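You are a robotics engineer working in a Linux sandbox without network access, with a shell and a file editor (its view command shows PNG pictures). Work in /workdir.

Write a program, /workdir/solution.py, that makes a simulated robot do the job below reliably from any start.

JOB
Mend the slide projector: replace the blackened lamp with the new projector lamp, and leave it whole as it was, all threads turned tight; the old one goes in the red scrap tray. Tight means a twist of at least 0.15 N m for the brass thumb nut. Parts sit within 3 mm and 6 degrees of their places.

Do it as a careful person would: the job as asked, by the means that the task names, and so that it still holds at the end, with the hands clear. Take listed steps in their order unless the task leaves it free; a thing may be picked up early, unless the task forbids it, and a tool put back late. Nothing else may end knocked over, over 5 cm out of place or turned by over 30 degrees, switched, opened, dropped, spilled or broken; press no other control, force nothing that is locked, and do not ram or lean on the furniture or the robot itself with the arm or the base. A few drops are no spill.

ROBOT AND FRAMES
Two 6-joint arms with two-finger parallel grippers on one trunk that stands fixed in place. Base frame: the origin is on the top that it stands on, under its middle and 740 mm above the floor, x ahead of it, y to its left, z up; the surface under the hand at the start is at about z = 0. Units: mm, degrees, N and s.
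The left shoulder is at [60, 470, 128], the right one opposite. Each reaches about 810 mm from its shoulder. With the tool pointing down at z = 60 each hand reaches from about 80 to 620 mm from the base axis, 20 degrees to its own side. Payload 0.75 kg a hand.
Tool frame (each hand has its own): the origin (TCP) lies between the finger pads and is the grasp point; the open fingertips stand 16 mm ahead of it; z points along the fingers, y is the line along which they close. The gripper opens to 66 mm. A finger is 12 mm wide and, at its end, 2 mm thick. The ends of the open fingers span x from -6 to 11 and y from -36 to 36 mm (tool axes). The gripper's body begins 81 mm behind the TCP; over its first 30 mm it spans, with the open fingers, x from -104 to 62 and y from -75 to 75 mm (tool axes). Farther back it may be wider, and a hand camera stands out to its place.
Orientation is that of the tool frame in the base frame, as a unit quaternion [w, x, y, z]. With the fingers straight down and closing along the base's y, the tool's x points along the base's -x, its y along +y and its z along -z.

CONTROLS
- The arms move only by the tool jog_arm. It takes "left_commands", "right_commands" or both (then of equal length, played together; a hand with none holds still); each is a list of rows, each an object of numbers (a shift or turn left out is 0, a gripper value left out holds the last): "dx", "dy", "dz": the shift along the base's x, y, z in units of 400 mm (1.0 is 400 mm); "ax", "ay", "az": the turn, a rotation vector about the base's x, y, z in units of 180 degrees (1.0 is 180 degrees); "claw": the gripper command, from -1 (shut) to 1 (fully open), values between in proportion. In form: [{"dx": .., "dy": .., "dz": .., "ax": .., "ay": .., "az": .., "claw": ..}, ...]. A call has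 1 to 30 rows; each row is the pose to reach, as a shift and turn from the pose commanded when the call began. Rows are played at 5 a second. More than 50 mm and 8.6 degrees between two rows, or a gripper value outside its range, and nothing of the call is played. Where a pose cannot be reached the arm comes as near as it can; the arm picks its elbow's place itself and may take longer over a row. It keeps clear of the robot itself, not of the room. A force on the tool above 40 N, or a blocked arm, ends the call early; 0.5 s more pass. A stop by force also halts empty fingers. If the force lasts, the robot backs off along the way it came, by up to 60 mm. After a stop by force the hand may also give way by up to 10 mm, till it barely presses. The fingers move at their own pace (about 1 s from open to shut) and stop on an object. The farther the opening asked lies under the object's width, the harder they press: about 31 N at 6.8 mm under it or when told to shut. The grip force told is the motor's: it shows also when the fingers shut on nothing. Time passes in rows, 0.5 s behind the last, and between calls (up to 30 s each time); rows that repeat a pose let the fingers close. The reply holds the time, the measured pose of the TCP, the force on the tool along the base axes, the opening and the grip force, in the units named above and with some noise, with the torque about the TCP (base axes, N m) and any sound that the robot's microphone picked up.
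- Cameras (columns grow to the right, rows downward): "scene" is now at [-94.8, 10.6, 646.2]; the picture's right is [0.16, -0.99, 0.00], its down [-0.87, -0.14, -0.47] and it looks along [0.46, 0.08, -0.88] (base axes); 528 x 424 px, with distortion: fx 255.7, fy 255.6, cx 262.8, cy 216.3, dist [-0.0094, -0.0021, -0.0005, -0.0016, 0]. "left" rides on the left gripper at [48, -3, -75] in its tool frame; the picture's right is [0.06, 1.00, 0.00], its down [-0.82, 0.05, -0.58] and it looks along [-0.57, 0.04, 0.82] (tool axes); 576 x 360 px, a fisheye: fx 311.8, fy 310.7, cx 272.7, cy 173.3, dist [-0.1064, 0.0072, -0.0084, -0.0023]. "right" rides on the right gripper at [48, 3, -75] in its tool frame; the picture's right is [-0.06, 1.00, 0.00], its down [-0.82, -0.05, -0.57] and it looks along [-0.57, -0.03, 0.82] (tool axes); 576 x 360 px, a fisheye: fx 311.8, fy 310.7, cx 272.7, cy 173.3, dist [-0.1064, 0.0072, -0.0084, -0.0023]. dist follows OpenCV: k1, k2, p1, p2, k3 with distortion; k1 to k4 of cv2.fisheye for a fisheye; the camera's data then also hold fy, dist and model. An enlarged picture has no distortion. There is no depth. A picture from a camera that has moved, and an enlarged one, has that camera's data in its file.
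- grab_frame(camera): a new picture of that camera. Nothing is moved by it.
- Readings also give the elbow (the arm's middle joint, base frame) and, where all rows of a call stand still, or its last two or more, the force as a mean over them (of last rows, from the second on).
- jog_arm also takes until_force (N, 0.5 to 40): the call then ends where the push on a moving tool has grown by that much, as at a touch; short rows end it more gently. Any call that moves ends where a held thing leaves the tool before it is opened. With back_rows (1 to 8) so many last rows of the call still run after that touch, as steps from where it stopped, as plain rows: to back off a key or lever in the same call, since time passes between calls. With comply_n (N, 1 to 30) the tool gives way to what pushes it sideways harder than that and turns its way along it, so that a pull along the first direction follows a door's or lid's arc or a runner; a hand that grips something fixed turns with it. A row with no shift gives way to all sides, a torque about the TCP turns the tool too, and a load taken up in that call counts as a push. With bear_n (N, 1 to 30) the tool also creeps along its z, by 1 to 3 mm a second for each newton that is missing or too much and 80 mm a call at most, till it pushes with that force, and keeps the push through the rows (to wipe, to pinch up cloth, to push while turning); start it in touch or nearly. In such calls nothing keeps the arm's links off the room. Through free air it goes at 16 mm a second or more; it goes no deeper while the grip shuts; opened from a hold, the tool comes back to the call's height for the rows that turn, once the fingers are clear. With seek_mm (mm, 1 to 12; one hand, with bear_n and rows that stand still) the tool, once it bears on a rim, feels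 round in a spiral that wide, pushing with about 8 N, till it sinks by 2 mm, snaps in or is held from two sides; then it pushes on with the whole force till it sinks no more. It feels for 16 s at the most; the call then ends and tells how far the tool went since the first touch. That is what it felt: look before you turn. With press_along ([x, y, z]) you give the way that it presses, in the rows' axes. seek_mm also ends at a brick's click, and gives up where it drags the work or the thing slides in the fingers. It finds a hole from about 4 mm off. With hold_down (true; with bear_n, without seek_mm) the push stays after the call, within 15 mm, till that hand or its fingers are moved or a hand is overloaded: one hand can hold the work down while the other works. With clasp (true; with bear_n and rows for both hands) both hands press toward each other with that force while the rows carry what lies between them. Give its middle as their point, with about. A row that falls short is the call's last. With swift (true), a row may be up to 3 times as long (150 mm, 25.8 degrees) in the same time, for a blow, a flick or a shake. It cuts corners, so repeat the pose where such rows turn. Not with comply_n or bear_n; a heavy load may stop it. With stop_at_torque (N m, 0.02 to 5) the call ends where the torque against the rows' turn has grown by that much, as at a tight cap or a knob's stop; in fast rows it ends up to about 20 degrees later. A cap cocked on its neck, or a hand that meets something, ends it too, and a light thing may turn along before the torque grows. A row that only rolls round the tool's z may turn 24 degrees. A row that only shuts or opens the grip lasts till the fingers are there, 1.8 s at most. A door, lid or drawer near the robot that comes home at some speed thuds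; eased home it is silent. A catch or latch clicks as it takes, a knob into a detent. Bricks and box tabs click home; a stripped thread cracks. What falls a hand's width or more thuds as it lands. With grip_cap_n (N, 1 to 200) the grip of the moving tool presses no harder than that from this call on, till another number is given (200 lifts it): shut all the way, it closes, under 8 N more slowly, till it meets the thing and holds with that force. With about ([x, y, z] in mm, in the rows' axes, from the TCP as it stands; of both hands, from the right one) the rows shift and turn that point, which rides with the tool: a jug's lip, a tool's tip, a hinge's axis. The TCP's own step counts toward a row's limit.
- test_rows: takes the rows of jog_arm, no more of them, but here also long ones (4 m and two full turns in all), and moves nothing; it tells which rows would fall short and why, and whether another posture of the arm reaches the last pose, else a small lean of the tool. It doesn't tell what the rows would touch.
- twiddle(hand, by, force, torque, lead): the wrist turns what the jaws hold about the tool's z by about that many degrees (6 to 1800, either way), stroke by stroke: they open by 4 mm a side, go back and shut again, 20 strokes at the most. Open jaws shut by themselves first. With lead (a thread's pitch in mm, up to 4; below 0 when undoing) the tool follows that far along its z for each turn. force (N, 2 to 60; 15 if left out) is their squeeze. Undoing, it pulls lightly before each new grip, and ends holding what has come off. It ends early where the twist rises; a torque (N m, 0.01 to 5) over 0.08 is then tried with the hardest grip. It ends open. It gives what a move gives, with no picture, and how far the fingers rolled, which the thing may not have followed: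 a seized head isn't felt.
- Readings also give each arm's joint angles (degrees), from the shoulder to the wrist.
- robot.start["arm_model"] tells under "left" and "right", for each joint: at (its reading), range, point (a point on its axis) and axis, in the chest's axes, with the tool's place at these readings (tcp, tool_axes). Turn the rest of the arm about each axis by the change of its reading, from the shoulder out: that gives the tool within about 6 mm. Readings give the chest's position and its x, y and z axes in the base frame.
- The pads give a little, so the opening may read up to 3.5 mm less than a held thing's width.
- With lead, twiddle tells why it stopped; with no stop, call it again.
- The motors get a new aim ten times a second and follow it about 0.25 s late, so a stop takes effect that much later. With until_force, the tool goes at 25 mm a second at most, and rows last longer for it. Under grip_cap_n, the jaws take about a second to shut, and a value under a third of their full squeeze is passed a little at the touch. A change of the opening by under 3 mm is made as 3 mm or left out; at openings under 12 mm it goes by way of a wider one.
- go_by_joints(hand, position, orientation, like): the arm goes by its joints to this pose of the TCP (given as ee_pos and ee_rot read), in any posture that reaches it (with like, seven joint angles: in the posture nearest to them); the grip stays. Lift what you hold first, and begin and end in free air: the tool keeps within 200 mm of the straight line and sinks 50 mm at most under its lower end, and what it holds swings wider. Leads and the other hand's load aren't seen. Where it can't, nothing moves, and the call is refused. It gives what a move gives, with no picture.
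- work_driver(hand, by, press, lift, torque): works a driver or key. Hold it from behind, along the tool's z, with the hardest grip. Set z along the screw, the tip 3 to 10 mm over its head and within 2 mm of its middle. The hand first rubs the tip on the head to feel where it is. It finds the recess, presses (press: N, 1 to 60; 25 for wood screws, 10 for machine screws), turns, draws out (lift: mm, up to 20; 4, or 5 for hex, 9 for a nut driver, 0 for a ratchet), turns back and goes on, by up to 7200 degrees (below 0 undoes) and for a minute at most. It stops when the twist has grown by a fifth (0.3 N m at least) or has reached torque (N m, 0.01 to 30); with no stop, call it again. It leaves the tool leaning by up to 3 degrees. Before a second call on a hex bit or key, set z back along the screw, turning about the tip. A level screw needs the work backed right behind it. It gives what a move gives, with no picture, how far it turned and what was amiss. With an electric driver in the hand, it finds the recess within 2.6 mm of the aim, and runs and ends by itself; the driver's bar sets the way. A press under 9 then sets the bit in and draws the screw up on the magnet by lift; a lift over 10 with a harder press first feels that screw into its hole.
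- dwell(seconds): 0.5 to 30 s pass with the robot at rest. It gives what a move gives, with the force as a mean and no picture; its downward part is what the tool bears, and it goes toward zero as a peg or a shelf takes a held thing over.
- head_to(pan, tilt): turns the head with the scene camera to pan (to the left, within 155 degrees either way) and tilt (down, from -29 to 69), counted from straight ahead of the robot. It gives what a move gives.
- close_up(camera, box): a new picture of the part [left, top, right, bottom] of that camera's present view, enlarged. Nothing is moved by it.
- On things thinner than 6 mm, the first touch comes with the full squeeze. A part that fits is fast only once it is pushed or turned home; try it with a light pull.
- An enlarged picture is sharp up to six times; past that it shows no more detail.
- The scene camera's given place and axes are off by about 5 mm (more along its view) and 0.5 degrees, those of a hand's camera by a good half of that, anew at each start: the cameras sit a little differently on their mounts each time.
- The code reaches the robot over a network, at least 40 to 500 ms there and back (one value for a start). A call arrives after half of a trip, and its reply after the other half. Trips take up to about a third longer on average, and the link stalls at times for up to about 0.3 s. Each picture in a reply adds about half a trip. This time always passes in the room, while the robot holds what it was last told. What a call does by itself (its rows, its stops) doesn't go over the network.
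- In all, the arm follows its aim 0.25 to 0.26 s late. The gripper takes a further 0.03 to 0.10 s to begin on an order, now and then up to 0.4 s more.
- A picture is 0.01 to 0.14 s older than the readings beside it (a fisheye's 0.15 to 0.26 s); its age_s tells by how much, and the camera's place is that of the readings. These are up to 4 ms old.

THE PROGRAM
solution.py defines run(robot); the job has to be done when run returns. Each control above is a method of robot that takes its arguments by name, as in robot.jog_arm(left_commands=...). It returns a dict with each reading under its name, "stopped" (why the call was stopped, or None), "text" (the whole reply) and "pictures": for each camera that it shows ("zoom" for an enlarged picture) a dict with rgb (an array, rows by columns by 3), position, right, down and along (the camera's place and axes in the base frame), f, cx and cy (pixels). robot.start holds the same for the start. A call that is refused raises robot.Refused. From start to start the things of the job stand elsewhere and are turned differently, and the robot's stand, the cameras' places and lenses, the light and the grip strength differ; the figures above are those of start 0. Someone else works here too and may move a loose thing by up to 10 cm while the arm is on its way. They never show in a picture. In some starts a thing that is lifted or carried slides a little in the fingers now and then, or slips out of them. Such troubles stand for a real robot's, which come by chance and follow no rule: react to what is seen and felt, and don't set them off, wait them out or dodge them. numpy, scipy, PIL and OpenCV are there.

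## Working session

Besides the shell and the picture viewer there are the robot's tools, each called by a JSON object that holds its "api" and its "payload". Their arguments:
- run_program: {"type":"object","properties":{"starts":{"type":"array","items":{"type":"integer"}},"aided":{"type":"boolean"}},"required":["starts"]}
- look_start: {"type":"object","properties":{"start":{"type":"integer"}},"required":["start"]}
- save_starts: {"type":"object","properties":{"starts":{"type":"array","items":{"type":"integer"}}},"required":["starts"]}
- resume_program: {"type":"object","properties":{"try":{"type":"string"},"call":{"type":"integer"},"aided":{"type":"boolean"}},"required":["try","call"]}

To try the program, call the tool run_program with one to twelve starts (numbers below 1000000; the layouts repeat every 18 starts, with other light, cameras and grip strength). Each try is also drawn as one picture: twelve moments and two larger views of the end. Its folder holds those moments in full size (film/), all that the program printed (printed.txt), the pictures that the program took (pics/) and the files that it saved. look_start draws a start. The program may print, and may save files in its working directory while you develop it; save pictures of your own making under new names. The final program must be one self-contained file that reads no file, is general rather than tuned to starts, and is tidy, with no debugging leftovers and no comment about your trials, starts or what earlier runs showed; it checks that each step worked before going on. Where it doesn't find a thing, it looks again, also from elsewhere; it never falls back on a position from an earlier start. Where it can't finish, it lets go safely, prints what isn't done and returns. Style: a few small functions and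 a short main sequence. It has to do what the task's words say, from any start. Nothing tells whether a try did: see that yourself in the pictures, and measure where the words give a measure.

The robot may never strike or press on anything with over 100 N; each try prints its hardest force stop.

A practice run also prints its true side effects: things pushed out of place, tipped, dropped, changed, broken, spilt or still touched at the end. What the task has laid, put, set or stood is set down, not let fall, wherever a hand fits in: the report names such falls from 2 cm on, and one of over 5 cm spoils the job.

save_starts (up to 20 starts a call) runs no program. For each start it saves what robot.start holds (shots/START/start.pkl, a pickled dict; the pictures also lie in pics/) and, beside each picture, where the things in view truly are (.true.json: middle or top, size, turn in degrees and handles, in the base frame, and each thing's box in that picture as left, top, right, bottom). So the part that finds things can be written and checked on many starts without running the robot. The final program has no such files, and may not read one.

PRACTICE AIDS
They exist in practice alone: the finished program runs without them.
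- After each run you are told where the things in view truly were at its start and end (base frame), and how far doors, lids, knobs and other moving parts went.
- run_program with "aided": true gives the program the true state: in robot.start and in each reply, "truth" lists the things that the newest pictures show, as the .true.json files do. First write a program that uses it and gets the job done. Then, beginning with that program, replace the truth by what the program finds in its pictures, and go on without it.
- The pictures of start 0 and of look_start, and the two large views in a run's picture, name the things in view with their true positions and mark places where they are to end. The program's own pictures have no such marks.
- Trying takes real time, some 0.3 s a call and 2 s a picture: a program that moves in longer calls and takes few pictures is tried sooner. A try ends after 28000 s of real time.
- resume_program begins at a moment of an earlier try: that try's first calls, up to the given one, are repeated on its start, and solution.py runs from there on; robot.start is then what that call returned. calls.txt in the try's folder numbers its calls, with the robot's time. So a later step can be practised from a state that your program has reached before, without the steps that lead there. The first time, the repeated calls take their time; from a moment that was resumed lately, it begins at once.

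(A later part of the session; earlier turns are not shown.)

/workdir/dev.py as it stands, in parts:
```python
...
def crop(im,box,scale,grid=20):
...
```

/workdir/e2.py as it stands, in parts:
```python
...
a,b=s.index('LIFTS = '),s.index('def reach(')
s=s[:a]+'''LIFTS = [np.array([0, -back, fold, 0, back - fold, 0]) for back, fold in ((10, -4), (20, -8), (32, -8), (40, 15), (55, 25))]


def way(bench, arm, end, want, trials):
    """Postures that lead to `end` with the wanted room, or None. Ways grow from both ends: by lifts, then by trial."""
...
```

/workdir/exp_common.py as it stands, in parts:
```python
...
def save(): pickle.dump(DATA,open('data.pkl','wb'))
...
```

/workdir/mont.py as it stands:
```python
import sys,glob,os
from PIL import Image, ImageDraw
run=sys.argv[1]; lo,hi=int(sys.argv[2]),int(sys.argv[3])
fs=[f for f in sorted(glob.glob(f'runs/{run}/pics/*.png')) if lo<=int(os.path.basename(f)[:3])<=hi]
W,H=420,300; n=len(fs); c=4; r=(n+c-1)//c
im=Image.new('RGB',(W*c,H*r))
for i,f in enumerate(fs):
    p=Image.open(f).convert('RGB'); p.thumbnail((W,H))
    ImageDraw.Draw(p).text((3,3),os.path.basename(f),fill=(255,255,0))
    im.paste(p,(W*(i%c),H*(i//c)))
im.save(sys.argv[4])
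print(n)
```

```bash
cd /workdir; cat zdev.py | head -120
```

```text
# ================= development wrapper (not part of the final program)
import pickle, builtins, base64, zlib, sys, time, traceback, os
np.set_printoptions(precision=2,suppress=True,linewidth=250)
LOG=open('log.txt','w'); D=dict(t=0,b=None,n=0,truth=None,fits=[],cpu=0)
_print=builtins.print
def log(*a): _print(*a,file=LOG,flush=True)
def print(*a): log('PRINT',*a,'<'.join(f.name for f in traceback.extract_tb(sys.exc_info()[2])[:0:-1] if f.name not in('call','w_sight','w_look'))); _print(*a)
def who(k=2):
    f=sys._getframe(k); n=[]
    while f and len(n)<3:
        c=f.f_code.co_name
        if c not in('note_call','by_joints','<lambda>','<listcomp>','<genexpr>','rows','call','attempt','run','w_fit','w_sight','w_look'): n.append(c)
        f=f.f_back
    return '<'.join(n)
class Proxy:
    def __init__(s,r,start): s.r=r; s.start=start; s.Refused=r.Refused
    def __getattr__(s,name):
        def f(**kw):
            try: r=getattr(s.r,name)(**kw)
            except s.Refused as e: log('REFUSED',name,e,who()); raise
            D['t']=r.get('time_s',D['t']); D['r']=r; D['n']+=1
            if r.get('truth'): D['truth']=r['truth']
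            return r
        return f
_call=Arm.call
def call(a,name,aim,**kw):
    q0=a.q; n=D['n']
    try: return _call(a,name,aim,**kw)
    finally:
        if D['n']>n: note_call(a,name,q0)
        else: log('   from',q0.round(0),'to',np.round(kw.get('like',0)))
def note_call(a,name,q0):
    out=D['r']['stopped']; D.setdefault('q',[]).append((a.side,who(),q0,a.q,a.aimed(),a.lag(a.q,a.load(),a.slid),a.slid,a.load())); r=D['r']; h=a.side; b=D['b']; T=a.now()
    if b.projector.T is not None and norm((T[:3,3]-b.projector.T[:3,3])[:2])<75: T=inv(b.projector.T)@T; tag='P'
    else: tag='B'
    extra=[l for l in r['text'].split('\n') if l and not l.startswith(('left_','right_','chest','head','time_s','left joints','right joints','truth'))]
    log(f"{r['time_s']:.1f} {h[0]} {who()} {tag}{T[:3,3].round(1)} ln{np.degrees(T[:2,2]).round(1)} j6 {a.q[5]:.0f} lag{gap(a.read,a.aim)[[0,1,2,5]].round(1) if name=='jog_arm' else ''} F{r[h+'_force']} Mz{r[h+'_ft_torque'][2]} w{a.width}/{r[h+'_finger_force']}",out or '',extra or '')
Arm.call=call
def overlay(view,things,used):
    im=view.rgb.copy(); rows=outline(view,things,used,6)
    if len(rows):
        cols=[(255,0,255),(255,255,0),(0,255,255),(255,60,60),(80,255,80),(255,255,255)]
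        for r,p in zip(rows,view.pixels(placed(rows,[T for _,T in things]))): cv2.circle(im,(int(p[0]*16),int(p[1]*16)),12,cols[int(r[0])%6],-1,cv2.LINE_AA,4)
    return im
def keep(view,things,used,text):
    k=len(D['fits']); D['fits'].append(0)
    if OPT.get('pics',1):
        im=overlay(view,things,used); cv2.putText(im,f'{k} '+text,(4,16),0,.55,(255,255,0),2); D.setdefault('ims',[]).append(cv2.imencode('.jpg',im[...,::-1],[1,85])[1].tobytes())
    return k
def tr(t):
    key={'projector':'slide','hood':'hood','heat baffle':'baffle','chimney':'chimney','new lamp':'new','old lamp':'blackened','scrap tray':'tray','lamp board':'board','thumb nut':'nut'}[t.name]
    c=[np.array(x['centre'])-t.middle() for x in D['truth'] or [] if key in x['name'] and 'centre' in x]
    return ('err',min(c,key=norm).round(1),'tilt',[x.get('tilt') for x in D['truth'] if key in x['name']]) if c else ''
_fit=Bench.fit
def w_fit(b,view,eye,loose,*a,**k):
    t0=time.process_time(); out=_fit(b,view,eye,loose,*a,**k); fit,share,poses=out; names=[t.name for t in loose]
    n=keep(view,fit.scene(fit.x),range(len(loose)),f'{names[0]} {share:.2f}')
    if OPT.get('raw'): D.setdefault('raw',{})[n]=dict(view={k:v for k,v in view.__dict__.items() if k not in('tones','hues','pose')},eye=eye.side,state=state(b,False))
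    x=fit.x.reshape(-1,6)
    log(f"  FIT{n} {eye.side[0]} {who()} {share:.2f} n{len(fit.off)} {time.process_time()-t0:.1f}s",'cam '+str(x[0].round(1)) if norm(x[0])>.02 else '',*[f"| {t.name} {fit.share(i,2):.2f} {x[i+1].round(1)}" for i,t in enumerate(loose) if norm(x[i+1])>.02])
    return out
Bench.fit=w_fit
_look=Bench.look
def w_look(b,eye,t,*a,**k):
    s=_look(b,eye,t,*a,**k); log('   ->',t.name,t.middle().round(1),'axis',t.now()[:3,2].round(2),'yaw',round(bearing(t.now()[:,0])),*(('inhand',apply(inv(t.T),TIPS).round(1),inv(t.T)[:3,2].round(3)) if isinstance(t.on,Arm) else ()),*tr(t)); return s
Bench.look=w_look
_sf=Bench.sight_fingers
def w_sf(b,arm):
    F=[]; oi=Fit.__init__
    def init(f,*a,**k): oi(f,*a,**k); F.append(f)
    Fit.__init__=init
    try: _sf(b,arm)
    finally: Fit.__init__=oi
    f=max(F,key=lambda f:f.share(px=2)); n=''; log(f'  FIT{n} fingers',[round(g.share(px=2),2) for g in F],f.x,np.sqrt(np.diag(f.cov)))
Bench.sight_fingers=w_sf
_cal=calibrate
def calibrate(b,arm): _cal(b,arm); x=b.belief[arm.side]; log('CAL',arm.side,x[:6],x[24:30],x[30:],b.projector.T[:2,3],bearing(b.projector.T[:,0]),*tr(b.hood))
_mis=misfit
def misfit(b,arm,p): r=_mis(b,arm,p); log('MISFIT',p.name,np.round(r,1),gap(p.seat,p.T),*tr(p)); return r
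_tg=tighten
def tighten(*a): r=_tg(*a); log('TIGHTEN',round(r,3)); return r
SH=[FINGERS[-1],FINGERS[1],HAND,FOREARM,UPPER_ARM]
def bare(v): return {k:(x if k!='rgb' else None) for k,x in v.__dict__.items() if k not in('tones','hues','pose')}
def state(b,full=True):
    ids=b.things+b.arms; ix=lambda o:None if o is None else ids.index(o)
    st=dict(x=b.belief.x.copy(),things=[(ix(t.on),t.T) for t in b.things],main=ix(getattr(b,'main',None)),
      arms=[dict({n:getattr(a,n) for n in('mount','aim','span','q','read','width')},held=ix(a.held),lagm=(a.lag.gains.copy(),a.lag.cov.copy())) for a in b.arms])
    if full:
        s=b.robot.start; start={k:v for k,v in s.items() if k not in('pictures','truth')}; start['pictures']={k:dict(p,rgb=np.zeros(p['rgb'].shape[:2]+(0,),np.uint8)) for k,p in s['pictures'].items()}
        st.update(start=start,cov=b.belief.cov.copy(),holds=[[tuple(h) for h in t.holds] for t in (b.hood,b.baffle)],maps=(None if b.bare is None else np.float16(b.bare),None if b.bare is None else np.float16(b.to_wall)),reserved=[(SH.index(s),T) for s,T in b.reserved],head=bare(b.head.lens),
          extra={k:v for k,v in b.__dict__.items() if isinstance(v,(int,float,bool))})
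    return st
def restore(b,st):
    ids=b.things+b.arms; ob=lambda i:None if i is None else ids[i]
    b.belief.x=st['x']; b.main=ob(st['main'])
    for t,(o,T) in zip(b.things,st['things']): t.on,t.T=ob(o),T
    for a,d in zip(b.arms,st['arms']): a.__dict__.update(d); a.held=ob(d['held']); a.lag.gains,a.lag.cov=d.get('lagm',(a.lag.gains,a.lag.cov))
    if 'cov' in st:
        b.belief.cov=st['cov']; b.bare,b.to_wall=(np.float64(m) for m in st['maps']); b.reserved=[(SH[i],T) for i,T in st['reserved']]; b.head.lens.__dict__.update(st['head']); b.__dict__.update(st['extra'])
        for t,h in zip((b.hood,b.baffle),st['holds']): t.holds=[Hold(*x) for x in h]
def flush():
    pickle.dump(D.get('ims',[]),open('ims.pkl','wb'))
    pickle.dump(D.get('q',[]),open('q.pkl','wb'))
    if 'raw' in D: pickle.dump(D['raw'],open('raw.pkl','wb'))
_steps=steps_of; _Bench=Bench; _attempt=attempt; _run=run
def attempt(b,step,things,*a):
    i=D['i']=D['i']+1; log(f'===== STEP {i}',step.__name__,[getattr(t,'name','') for t in things],'t',D['t'],'cpu',round(time.process_time()))
    try: ok=_attempt(b,step,things,*a,**({'tries':OPT['tries']} if 'tries' in OPT and not a else {}))
    except BaseException: log(traceback.format_exc()); raise
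    finally: flush()
    b.robot.dwell(seconds=.5) if OPT.get('mark',0) else None
    D.setdefault('states',{})[i]=(D['n'],state(b)); pickle.dump(D['states'],open('states.pkl','wb')); log('CHECKPOINT',i,'calls',D['n'],ok); return ok
def run(robot):
    global Bench,steps_of
    st=pickle.loads(zlib.decompress(base64.b64decode(OPT['state']))) if 'state' in OPT else None
    if not st: pickle.dump({k:v for k,v in robot.start.items() if k!='truth'},open('start.pkl','wb'))
    first=OPT.get('first',0); D['i']=first-1; D['n']=OPT.get('calls',0)
    def make(r):
```

```bash
cd /workdir && ls runs/049_start500014/pics | grep png | tr '\n' ' ' | cut -c 400-; awk '$1>=325 && $1<=375 {printf "%s %s %s;", $1,$2,$4}' runs/049_start500014/calls.txt
```

```text
oom.png 173_zoom.png 176_zoom.png 186_zoom.png 195_scene.png 196_zoom.png 199_zoom.png 202_zoom.png 212_zoom.png 220_scene.png 221_zoom.png 224_zoom.png 227_zoom.png 240_zoom.png 244_zoom.png 245_zoom.png 258_zoom.png 261_zoom.png 264_zoom.png 275_zoom.png 277_zoom.png 283_zoom.png 297_zoom.png 298_zoom.png 303_zoom.png 304_zoom.png 307_zoom.png 308_zoom.png 321_zoom.png 327_scene.png 328_scene.png 330_left.png 332_left.png 334_left.png 336_left.png 339_right.png 342_right.png 344_right.png 347_right.png 350_left.png 352_left.png 355_right.png 357_right.png 360_left.png 362_left.png 367_scene.png 368_scene.png 370_left.png 372_left.png 373_zoom.png 375_left.png 377_left.png 380_right.png 383_right.png 385_right.png 388_right.png 391_left.png 393_left.png 396_right.png 398_right.png 401_left.png 403_left.png 408_scene.png 409_scene.png 411_left.png 413_left.png 415_left.png 417_left.png 420_right.png 423_right.png 425_right.png 427_right.png 431_left.png 433_left.png 436_right.png 438_right.png 441_left.png 443_left.png 447_scene.png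 448_scene.png 450_left.png 452_left.png 454_left.png 456_left.png 459_right.png 462_right.png 464_right.png 466_right.png 469_left.png 472_left.png 475_right.png 477_right.png 480_left.png 482_left.png 
325 458.4 jog_arm;326 461.1 go_by_joints;327 461.3 grab_frame;328 461.5 grab_frame;329 463.5 go_by_joints;330 463.6 grab_frame;331 466.0 go_by_joints;332 466.1 grab_frame;333 466.3 close_up;334 470.1 go_by_joints;335 470.3 grab_frame;336 472.7 go_by_joints;337 472.8 grab_frame;338 475.2 go_by_joints;339 477.6 go_by_joints;340 477.7 grab_frame;341 478.9 go_by_joints;342 481.2 go_by_joints;343 481.3 grab_frame;344 483.8 go_by_joints;345 483.9 grab_frame;346 486.3 go_by_joints;347 486.4 grab_frame;348 488.8 go_by_joints;349 490.6 go_by_joints;350 490.7 grab_frame;351 493.1 go_by_joints;352 493.2 grab_frame;353 495.6 go_by_joints;354 497.9 go_by_joints;355 498.0 grab_frame;356 500.6 go_by_joints;357 500.7 grab_frame;358 503.2 go_by_joints;359 505.6 go_by_joints;360 505.7 grab_frame;361 508.1 go_by_joints;362 508.3 grab_frame;363 509.4 jog_arm;364 510.8 jog_arm;365 513.5 go_by_joints;366 513.7 grab_frame;367 513.9 grab_frame;368 515.9 go_by_joints;369 516.0 grab_frame;370 518.4 go_by_joints;371 518.5 grab_frame;372 520.9 go_by_joints;373 521.0 grab_frame;374 523.4 go_by_joints;375 523.5 grab_frame;
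```

```bash
cd /workdir && python3 mont.py 049_start500014 298 334 pics/a.png; awk '$1>=296 && $1<=327 {printf "%s %s %s;", $1,$2,$4}' runs/049_start500014/calls.txt; sed -n '120,140p' zdev.py; cat sum.sh lg.sh
```

```text
11
296 417.8 grab_frame;297 420.2 go_by_joints;298 420.4 grab_frame;299 422.8 go_by_joints;300 425.1 go_by_joints;301 425.2 grab_frame;302 426.4 go_by_joints;303 428.7 go_by_joints;304 428.9 grab_frame;305 431.3 go_by_joints;306 431.4 grab_frame;307 433.8 go_by_joints;308 433.9 grab_frame;309 436.3 go_by_joints;310 438.0 go_by_joints;311 438.2 grab_frame;312 440.6 go_by_joints;313 440.7 grab_frame;314 443.1 go_by_joints;315 445.5 go_by_joints;316 445.6 grab_frame;317 448.2 go_by_joints;318 448.3 grab_frame;319 450.8 go_by_joints;320 453.2 go_by_joints;321 453.3 grab_frame;322 455.7 go_by_joints;323 455.9 grab_frame;324 456.9 jog_arm;325 458.4 jog_arm;326 461.1 go_by_joints;327 461.3 grab_frame;    def make(r):
        b=D['b']=_Bench(r)
        if st: restore(b,st)
        return b
    Bench=make; steps_of=lambda b:_steps(b)[first:OPT.get('last',99)+1]
    try: _run(Proxy(robot,st['start'] if st else robot.start))
    finally: flush(); log('END t',D['t'],'cpu',round(time.process_time()))
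#!/bin/bash
# sum.sh RUN : one-screen summary of each start
for d in /workdir/runs/$1*; do python3 - $d <<'PY'
import sys,re
d=sys.argv[1]; L=open(d+'/log.txt').read().split('\n'); step=0; out=[]; tw=[]; last={}; worst=0
for l in L:
    if l.startswith('====='): step=l.split()[2]
    if l.startswith('PRINT') and 'Done.' not in l: out.append(f'  s{step} '+l[6:170])
    if l.startswith('TIGHTEN'): tw.append(f'{step}:{float(l.split()[1]):.2f}')
    if l.startswith('MISFIT'): worst=max(worst,float(re.search(r'\[ *([0-9.]+)',l).group(1)))
    if 'jaws<grasp' in l: last={}
    m=re.search(r'-> (.*?) \[.*inhand \[([^\]]*)\]',l)
    if m:
        v=[float(x) for x in m.group(2).split()]
        if m.group(1) in last and abs(v[2]-last[m.group(1)][2])>2.5: out.append(f'  s{step} slide {m.group(1)} {last[m.group(1)][2]} -> {v[2]}')
        last[m.group(1)]=v
    if l.startswith('END'): end=l
print(d.split('/')[-1],end,'misfit',worst,'twists',' '.join(tw),'refused',sum(l.startswith('REFUSED') for l in L)); print(*out,sep='\n') if out else 0
PY
done
#!/bin/bash
# lg.sh RUN pattern [width]
for d in /workdir/runs/$1*; do echo "## $d"; grep -v '^  File\|^    [a-z~^]\|^      ' $d/log.txt | grep -- "$2" | cut -c1-${3:-200}; done
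```

View /workdir/pics/a.png

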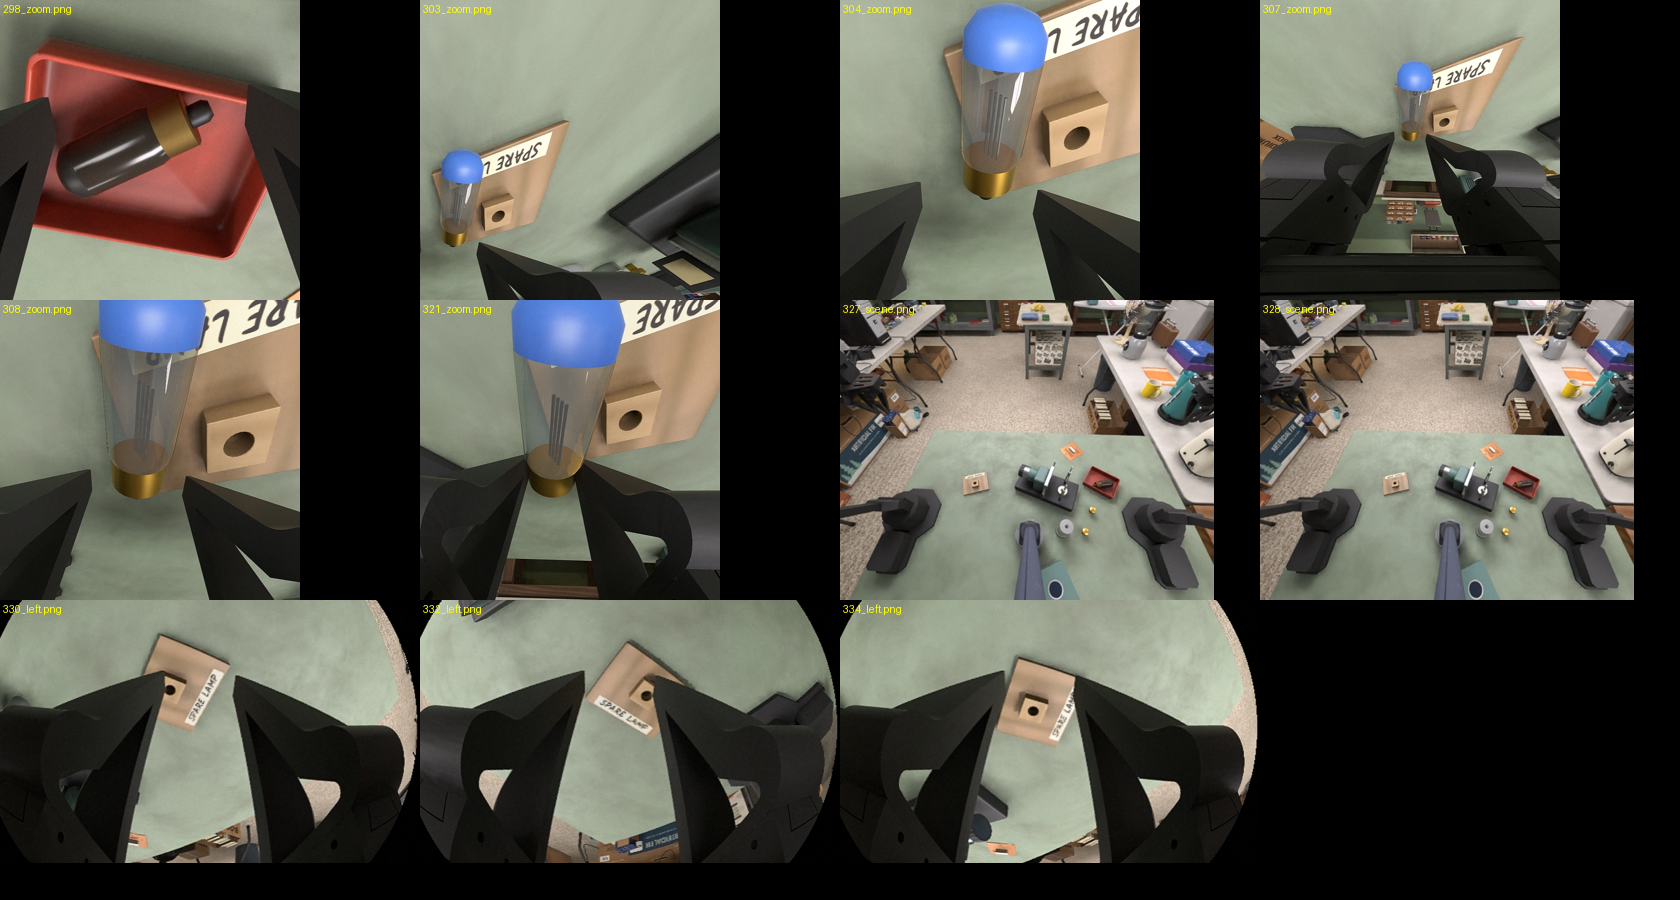

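```bash
cd /workdir && awk '$1>=255 && $1<=292 {printf "%s %s %s;", $1,$2,$4}' runs/049_start500014/calls.txt; echo; cat runs/049_start500014/pics/321_zoom.json; echo; ls runs/049_start500014/film; grep -h "slide\|PRINT" -r runs/046*/log.txt | head -0; ./sum.sh 046; ./sum.sh 041 2>/dev/null | head -50
```

```text
255 371.8 jog_arm;256 372.6 jog_arm;257 373.6 jog_arm;258 375.0 jog_arm;259 376.2 go_by_joints;260 380.0 go_by_joints;261 380.1 close_up;262 380.5 close_up;263 383.3 go_by_joints;264 385.2 jog_arm;265 388.1 go_by_joints;266 388.2 close_up;267 388.4 close_up;268 390.0 jog_arm;269 391.2 jog_arm;270 391.3 close_up;271 391.5 close_up;272 392.5 jog_arm;273 393.3 jog_arm;274 394.1 jog_arm;275 394.9 jog_arm;276 395.9 jog_arm;277 396.7 jog_arm;278 397.6 jog_arm;279 398.8 jog_arm;280 399.6 jog_arm;281 401.2 jog_arm;282 402.0 jog_arm;283 403.2 jog_arm;284 403.4 close_up;285 405.7 go_by_joints;286 407.0 jog_arm;287 408.5 jog_arm;288 410.4 go_by_joints;289 410.5 grab_frame;290 410.7 grab_frame;291 412.7 go_by_joints;292 412.8 grab_frame;
{"position": [252.6, 293.3, 119.0], "right": [-0.0401, -0.9979, -0.0502], "down": [-0.5876, -0.0171, 0.8089], "along": [-0.8081, 0.0619, -0.5857], "f": 289.8, "cx": 253.9, "cy": 368.4, "age_s": 0.163}
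00_0s.png
01_34s.png
02_70s.png
03_114s.png
04_165s.png
05_232s.png
06_280s.png
07_383s.png
08_461s.png
09_514s.png
10_565s.png
11_613s.png
046_start400014 END t 1036.8 cpu 24 misfit 0.9 twists 11:0.32 12:0.35 refused 0
  s10 slide hood 127.2 -> 131.6
046_start400015 END t 893.7 cpu 22 misfit 0.7 twists 11:0.27 12:0.28 refused 0
  s4 slide heat baffle 2.2 -> 8.2
  s7 slide new lamp 20.8 -> 16.1
046_start400016 END t 950.8 cpu 24 misfit 1.5 twists 11:0.19 11:0.23 11:0.32 12:0.28 refused 1
  s7 slide new lamp 37.6 -> 33.1
046_start400020 END t 924.0 cpu 28 misfit 1.3 twists 11:0.27 12:0.27 refused 1
  s2 Trouble: the thumb nut is not where it should be lose<sight<onto_nut<unscrew<take_off
  s7 slide new lamp 37.8 -> 32.1
046_start400021 END t 908.9 cpu 26 misfit 0.8 twists 11:0.26 12:0.33 refused 0
  s4 slide heat baffle 2.9 -> 5.5
  s7 slide new lamp 44.6 -> 41.1
046_start400022 END t 1306.0 cpu 62 misfit 1.3 twists 11:0.24 11:0.29 12:0.21 12:0.27 refused 3
046_start400023 END t 1067.3 cpu 32 misfit 1.4 twists 11:0.30 12:0.30 refused 1
  s3 slide hood 127.7 -> 134.3
046_start400025 END t 854.5 cpu 28 misfit 1.5 twists 11:0.29 12:0.28 refused 0
  s3 slide hood 129.4 -> 138.3
  s6 slide old lamp 58.9 -> 61.7
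  s7 slide new lamp 39.5 -> 35.9
  s7 slide new lamp 35.9 -> 39.1
046_start400026 END t 1028.0 cpu 24 misfit 0.8 twists 11:0.25 11:0.30 12:0.20 12:0.31 refused 0
  s7 slide new lamp 42.4 -> 39.0
046_start400027 END t 1029.8 cpu 48 misfit 1.2 twists 11:0.29 12:0.31 refused 0
  s7 slide new lamp 42.1 -> 39.3
  s9 slide heat baffle 3.6 -> 7.7
046_start400028 END t 956.1 cpu 23 misfit 1.6 twists 11:0.28 12:0.28 refused 0
  s7 slide new lamp 40.1 -> 37.5
046_start400030 END t 1171.5 cpu 40 misfit 0.9 twists 11:0.29 12:0.20 12:0.25 12:0.24 refused 1
  s7 Trouble: the left arm does not reach go<hand_over<fetch<put_on
041_start200019 END t 992.0 cpu 33 misfit 1.1 twists 11:0.21 11:0.26 11:0.20 12:0.28 refused 0
  s7 slide new lamp 32.3 -> 23.9
041_start200020 END t 1158.1 cpu 63 misfit 0.6 twists 11:0.28 12:0.20 12:0.28 refused 1
041_start200024 END t 1013.3 cpu 32 misfit 1.1 twists 11:0.26 12:0.23 12:0.27 refused 7
041_start200028 END t 956.1 cpu 25 misfit 1.1 twists 11:0.23 11:0.32 12:0.16 12:0.23 12:0.19 12:0.27 refused 1
  s3 slide hood 129.7 -> 133.8
  s7 slide new lamp 38.5 -> 35.5
  s7 slide new lamp 35.5 -> 38.1
041_start200030 END t 928.7 cpu 28 misfit 1.4 twists 11:0.29 12:0.24 12:0.25 12:0.24 refused 0
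  s2 slide thumb nut 12.7 -> 8.2
  s6 slide old lamp 63.7 -> 60.0
041_start200034 END t 800.8 cpu 47 misfit 1.0 twists 11:0.28 12:0.28 refused 0
041_start200035 END t 1026.0 cpu 23 misfit 1.2 twists 11:0.26 12:0.26 12:0.24 12:0.26 refused 0
041_start200036 END t 839.8 cpu 27 misfit 1.0 twists 11:0.28 12:0.30 refused 1
  s7 slide new lamp 38.8 -> 34.4
041_start200039 END t 569.5 cpu 32 misfit 0.8 twists  refused 0
  s4 slide heat baffle 1.2 -> 7.0
  s7 slide new lamp 36.7 -> 32.6
  s9 Trouble: the heat baffle is not where it should be lose<by_joints<swing<swing<lower_in<seat<put_on
  s9 Trouble: there is no room to take the heat baffle choose<best_hold<grip<pick<pick_up<fetch<put_on
  s9 Trouble: there is no room to take the heat baffle choose<best_hold<grip<pick<pick_up<fetch<put_on
  s9 Trouble: there is no room to take the heat baffle choose<best_hold<grip<pick<pick_up<fetch<put_on
  s9 Trouble: there is no room to take the heat baffle choose<best_hold<grip<pick<pick_up<fetch<put_on
  s10 Not done: fit the heat baffle, fit the hood, fit the thumb nut, fit the thumb nut, draw back 
041_start200040 END t 925.6 cpu 25 misfit 1.2 twists 11:0.24 11:0.29 12:0.27 refused 3
  s3 slide hood 130.4 -> 133.9
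041_start200043 END t 1005.5 cpu 59 misfit 1.0 twists 11:0.24 11:0.29 12:0.28 refused 0
  s6 slide old lamp 60.9 -> 57.2
041_start200050 END t 1191.6 cpu 84 misfit 1.4 twists 11:0.21 11:0.23 11:0.29 12:0.20 12:0.25 12:0.30 refused 0
  s7 Trouble: the new lamp does not get into the hand fetch<put_on
```

```bash
cd /workdir && for d in runs/*/; do if [ -f $d/log.txt ]; then grep -H "PRINT Trouble.*not where" $d/log.txt | cut -c1-190; fi; done; ls -d runs/*/ | wc -l; for r in 049_start500019 049_start500021 049_start600012 049_start600015 049_start500015; do echo $r; grep -n grab_frame runs/$r/calls.txt | awk '{printf "%s(%s) ", $1,$2}' | sed 's/[0-9]*://g' | cut -c1-300; echo; done
```

```text
runs/016_start0//log.txt:PRINT Trouble: the projector is not where it was
runs/029_start42//log.txt:PRINT Trouble: the hood is not where it should be lose<rows<go<lift_out<pick<take_off
runs/029_start42//log.txt:PRINT Trouble: the projector is not where it should be lose<sight<sight<lower_in<seat<put_on
runs/029_start42//log.txt:PRINT Trouble: the hood is not where it should be lose<by_joints<swing<swing<lower_in<seat<put_on
runs/033_start31//log.txt:PRINT Trouble: the thumb nut is not where it should be lose<drop_now<drop_test
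runs/033_start31//log.txt:PRINT Trouble: the thumb nut is not where it should be lose<drop_now<drop_test
runs/033_start31//log.txt:PRINT Trouble: the chimney is not where it should be lose<drop_now<drop_test
runs/033_start31//log.txt:PRINT Trouble: the heat baffle is not where it should be lose<drop_now<drop_test
runs/033_start31//log.txt:PRINT Trouble: the new lamp is not where it should be lose<drop_now<drop_test
runs/033_start31//log.txt:PRINT Trouble: the hood is not where it should be lose<drop_now<drop_test
runs/034_start1007//log.txt:PRINT Trouble: the new lamp is not where it should be lose<by_joints<swing<swing<hand_over<fetch<put_on
runs/034_start1007//log.txt:PRINT Trouble: the heat baffle is not where it should be lose<rows<go<lift_out<pick<pick_up<fetch<put_on
runs/038_start200029//log.txt:PRINT Trouble: the hood is not where it should be lose<rows<go<lift_out<pick<take_off
runs/041_start200039//log.txt:PRINT Trouble: the heat baffle is not where it should be lose<by_joints<swing<swing<lower_in<seat<put_on
runs/042_start300013//log.txt:PRINT Trouble: the heat baffle is not where it should be lose<by_joints<swing<swing<put<park<take_off
runs/042_start300022//log.txt:PRINT Trouble: the thumb nut is not where it should be lose<sight<onto_nut<unscrew<take_off
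runs/044_start300009//log.txt:PRINT Trouble: the hood is not where it should be lose<drop_now<drop_test
runs/045_start300010//log.txt:PRINT Trouble: the hood is not where it should be lose<drop_now<drop_test
runs/046_start400020//log.txt:PRINT Trouble: the thumb nut is not where it should be lose<sight<onto_nut<unscrew<take_off
143
049_start500019
2(1.8) 33(44.4) 37(51.7) 562(805.6) 563(806.0) 565(808.3) 572(819.2) 578(826.9) 581(830.7) 582(831.1) 584(833.4) 586(836.1) 589(840.8) 591(843.6) 594(848.4) 596(851.2) 599(855.9) 601(858.7) 604(863.4) 607(867.6) 610(873.3) 612(876.3) 615(881.7) 617(884.6) 623(894.3) 626(897.9) 627(898.2) 629(900.5) 

049_start500021
2(1.7) 34(42.8) 358(491.1) 362(497.0) 536(698.8) 

049_start600012
2(1.6) 34(37.7) 

049_start600015
3(4.0) 34(41.2) 499(607.6) 

049_start500015
2(1.6) 33(36.1) 330(409.2) 335(418.4) 336(418.5) 339(421.7) 345(431.0) 353(442.6) 355(444.9) 357(447.2) 363(456.4) 370(467.9) 374(473.4) 378(478.6) 380(480.9) 384(486.6) 388(494.6) 396(507.0) 402(516.3) 411(528.9) 419(541.2) 420(541.3) 423(544.5) 429(554.2) 437(565.4) 439(567.8) 441(570.1) 447(579.2
```

```bash
cd /workdir && python3 mont.py 049_start500014 170 224 pics/a.png;  awk '$1>=130 && $1<=190 {printf "%s %s %s;", $1,$2,$4}' runs/049_start500014/calls.txt
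```

```text
11
130 221.6 close_up;131 223.1 jog_arm;132 224.1 jog_arm;133 224.9 jog_arm;134 225.8 jog_arm;135 226.6 jog_arm;136 227.4 jog_arm;137 228.2 jog_arm;138 229.6 jog_arm;139 231.9 jog_arm;140 233.5 jog_arm;141 233.6 close_up;142 234.7 jog_arm;143 235.8 go_by_joints;144 238.8 go_by_joints;145 238.9 close_up;146 239.9 jog_arm;147 241.1 jog_arm;148 241.3 close_up;149 242.3 jog_arm;150 243.3 jog_arm;151 244.1 jog_arm;152 244.9 jog_arm;153 246.3 jog_arm;154 247.2 jog_arm;155 249.8 jog_arm;156 253.8 jog_arm;157 253.9 close_up;158 255.4 go_by_joints;159 257.1 go_by_joints;160 258.7 go_by_joints;161 259.9 jog_arm;162 261.3 jog_arm;163 263.4 go_by_joints;164 265.3 go_by_joints;165 265.4 grab_frame;166 265.6 close_up;167 269.6 jog_arm;168 271.9 go_by_joints;169 272.0 close_up;170 273.0 jog_arm;171 274.2 jog_arm;172 274.5 close_up;173 275.5 jog_arm;174 276.6 jog_arm;175 277.6 jog_arm;176 278.4 jog_arm;177 279.7 jog_arm;178 280.5 jog_arm;179 282.8 jog_arm;180 284.4 jog_arm;181 284.5 close_up;182 285.8 go_by_joints;183 287.3 go_by_joints;184 288.9 go_by_joints;185 290.1 jog_arm;186 291.7 jog_arm;187 292.9 go_by_joints;188 294.4 go_by_joints;189 294.5 grab_frame;190 294.8 close_up;
```

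View /workdir/pics/a.png

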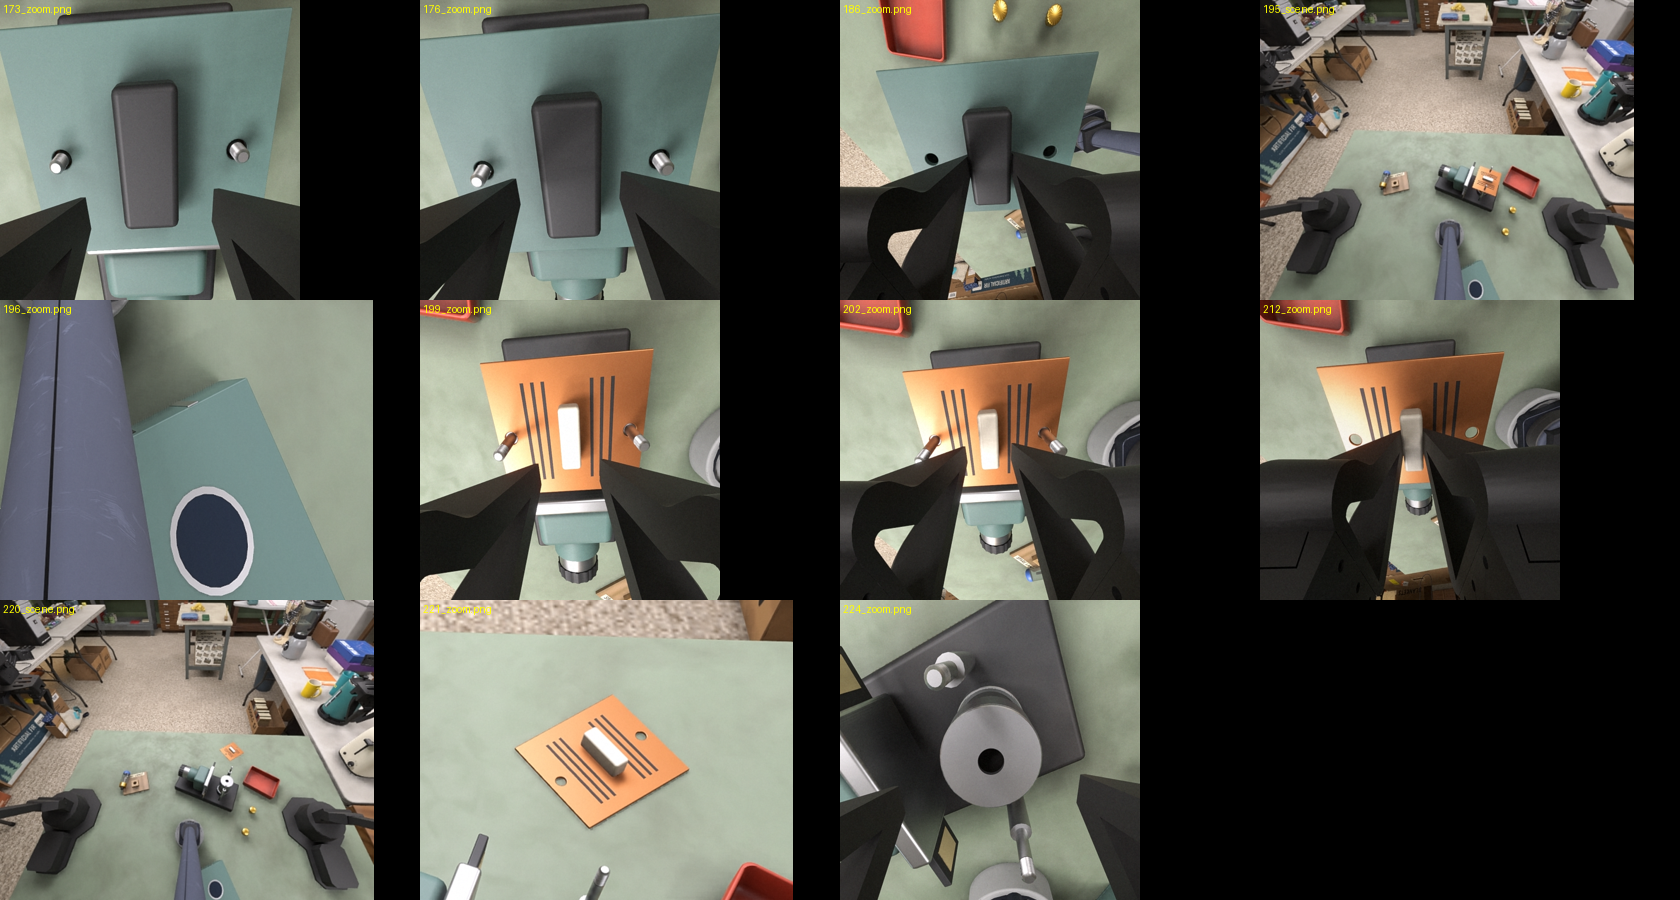

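```bash
cd /workdir && python3 - <<'E'
from PIL import Image
ims=[Image.open(f'runs/049_start{s}/film.png').convert('RGB') for s in (500015,500019,500021,600015)]
W=Image.new('RGB',(1280,1600))
for i,im in enumerate(ims): W.paste(im.crop((0,600,1280,1000)),(0,400*i))
W.save('pics/a.png')
E
for r in 029_start42 034_start1007 038_start200029 041_start200039 042_start300013; do echo "## $r"; grep -B4 "PRINT Trouble.*not where.*lose<\(rows\|by_j\)" runs/$r/log.txt | cut -c1-260 | grep -v "FIT\|^--"; done
```

```text
## 029_start42
277.6 l jaws<grasp<grip P[ -3.1  -0.2 181.5] ln[21.1 -0. ] j6 -66 lag[-2.1 -1.5  5.1 -0.5] F[1.7, -1.0, 5.5] Mz-0.04 w23.8/32.9  
278.6 l jaws<grasp<grip P[ -3.1  -0.2 181.5] ln[21.1 -0. ] j6 -66 lag[-2.1 -1.5  5.1 -0.5] F[1.3, -0.6, 6.0] Mz-0.02 w23.5/32.5  
281.6 l go<lift_out<pick P[ -3.3  -0.2 190.4] ln[21.1  0. ] j6 -66 lag[-0.9 -2.9 28.8  0.3] F[0.3, -1.3, -8.1] Mz-0.02 w23.5/32.9  
284.6 l go<lift_out<pick P[ -2.4  -1.1 268.5] ln[21.6  0.5] j6 -61 lag[-1.6  1.  18.9  0. ] F[0.3, 0.2, 1.0] Mz-0.03 w0.0/25.9 stopped in row 9 (left hand): the held thing left the tool; the commanded pose is now the measured one ['stopped in row 9 (left hand)
PRINT Trouble: the hood is not where it should be lose<rows<go<lift_out<pick<take_off
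706.3 l swing<swing<rest B[282.1 471.7 345.1] ln[ 6.6 -0.3] j6 -0 lag F[3.8, 0.0, 0.2] Mz-0.05 w23.5/33.1  
   -> projector [223.5 -24.7  87.6] axis [-0.  0.  1.] yaw -120 err [-2.5 -1.3 -0.6] tilt [0]
709.6 l swing<swing<lower_in P[-56.2   8.9 347.9] ln[18.5  4.6] j6 -50 lag F[6.1, -8.6, 6.6] Mz-0.11 w0.0/23.8 stopped (left hand): the held thing left the tool; the commanded pose is now the measured one ['stopped (left hand): the held thing left the tool; th
PRINT Trouble: the hood is not where it should be lose<by_joints<swing<swing<lower_in<seat<put_on
## 034_start1007
397.9 r go<lift_out<pick B[ 171.3 -154.2   51.4] ln[0.5 0. ] j6 126 lag[ 2.4  5.8 11.1 -0.1] F[0.3, -0.8, -3.7] Mz0.03 w30.4/26.1  
   -> new lamp [ 179.7 -151.8   45.1] axis [0.97 0.25 0.  ] yaw -52 inhand [ 9.6 -0.  35.7] [1.   0.   0.01] err [-2.7 -0.2  0.9] tilt [90]
400.8 r swing<swing<hand_over B[206.4 -64.  135.3] ln[-12.7 -19.2] j6 -3 lag F[2.4, 9.6, 0.6] Mz-0.02 w8.0/0.0 stopped (right hand): the held thing left the tool; the commanded pose is now the measured one ['stopped (right hand): the held thing left the tool; 
PRINT Trouble: the new lamp is not where it should be lose<by_joints<swing<swing<hand_over<fetch<put_on
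534.4 l jaws<grasp<grip B[281.2 540.8  21.6] ln[0.1 0.2] j6 -9 lag[-0.3  1.7 -3.2  0.3] F[-3.1, -3.5, 19.0] Mz0.08 w11.3/32.8  
536.4 l go<lift_out<pick B[280.6 540.9  28.4] ln[-0.3  0.2] j6 -9 lag[7.2 2.7 7.7 0.1] F[0.5, 0.1, -5.4] Mz0.02 w11.3/32.9  
537.2 l go<settle<lift_out B[281.2 541.   29.4] ln[0.  0.3] j6 -9 lag[ 6.8  1.9  6.7 -0.3] F[0.0, 0.7, -4.5] Mz-0.01 w11.3/33.3  
539.0 l go<lift_out<pick B[281.  540.2  49.6] ln[0. 0.] j6 -10 lag[ 3.7  0.8  2.4 -0. ] F[2.6, 1.0, -0.5] Mz-0.04 w0.0/24.6 stopped in row 3 (left hand): the held thing left the tool; the commanded pose is now the measured one ['stopped in row 3 (left hand): t
PRINT Trouble: the heat baffle is not where it should be lose<rows<go<lift_out<pick<pick_up<fetch<put_on
## 038_start200029
279.3 l jaws<grasp<grip P[  3.    0.1 178.4] ln[ 0.  -0.2] j6 92 lag[ 2.7 -2.9  8.3  0.6] F[-2.1, 4.4, -0.4] Mz-0.07 w23.8/33.0  
280.3 l jaws<grasp<grip P[  3.   -0.  178.4] ln[ 0.  -0.2] j6 92 lag[ 2.7 -2.8  8.3  0.6] F[-0.2, 5.6, -0.1] Mz-0.08 w23.6/33.2  
282.4 l go<lift_out<pick P[  3.6  -0.1 186.1] ln[-0.1  0. ] j6 92 lag[ 1.6 -2.2 21.5  0.5] F[-0.9, -0.5, -7.2] Mz0.0 w23.8/32.4  
287.2 l go<lift_out<pick P[  1.9   1.5 334.4] ln[-0.  -0.9] j6 93 lag[-1.2  3.8 12.9  0. ] F[-0.2, -4.1, 2.9] Mz0.1 w0.0/25.6 stopped in row 17 (left hand): the held thing left the tool; the commanded pose is now the measured one ['heard: thud', 'stopped in ro
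PRINT Trouble: the hood is not where it should be lose<rows<go<lift_out<pick<take_off
## 041_start200039
528.1 l go<lift_out<pick B[258.1 501.7  46.4] ln[-0.1 -0.5] j6 108 lag[7.8 2.8 6.7 0.3] F[0.0, 0.9, -4.7] Mz-0.07 w11.4/29.7  
   -> heat baffle [259.6 499.9  38. ] axis [0.   0.01 1.  ] yaw 120 inhand [-0.4  0.1  1.2] [ 0.01 -0.   -1.  ] err [-7.6  3.1 -0. ] tilt [0]
529.9 l swing<swing<lower_in B[216.3 494.2 148.7] ln[ 0.4 -0.4] j6 109 lag F[-0.5, -0.2, -3.6] Mz-0.02 w3.9/0.1  
PRINT Trouble: the heat baffle is not where it should be lose<by_joints<swing<swing<lower_in<seat<put_on
## 042_start300013
294.5 l go<lift_out<pick P[  2.    2.  203.6] ln[-0.4  0.1] j6 -68 lag[-0.3 -2.2 10.2 -0.2] F[-3.9, 6.9, -5.8] Mz-0.01 w11.3/32.9  
   -> heat baffle [301.5  65.9 195.9] axis [ 0. -0.  1.] yaw -130 inhand [0.2 0.2 0.5] [-0.  0. -1.] err [-0.5  3.1 -2.9] tilt [0]
309.6 l swing<swing<put B[170.4  53.8 215.7] ln[0.1 0.8] j6 -13 lag F[1.5, 7.1, -3.8] Mz0.0 w0.0/22.8 stopped (left hand): the held thing left the tool; the commanded pose is now the measured one ['stopped (left hand): the held thing left the tool; the command
PRINT Trouble: the heat baffle is not where it should be lose<by_joints<swing<swing<put<park<take_off
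```

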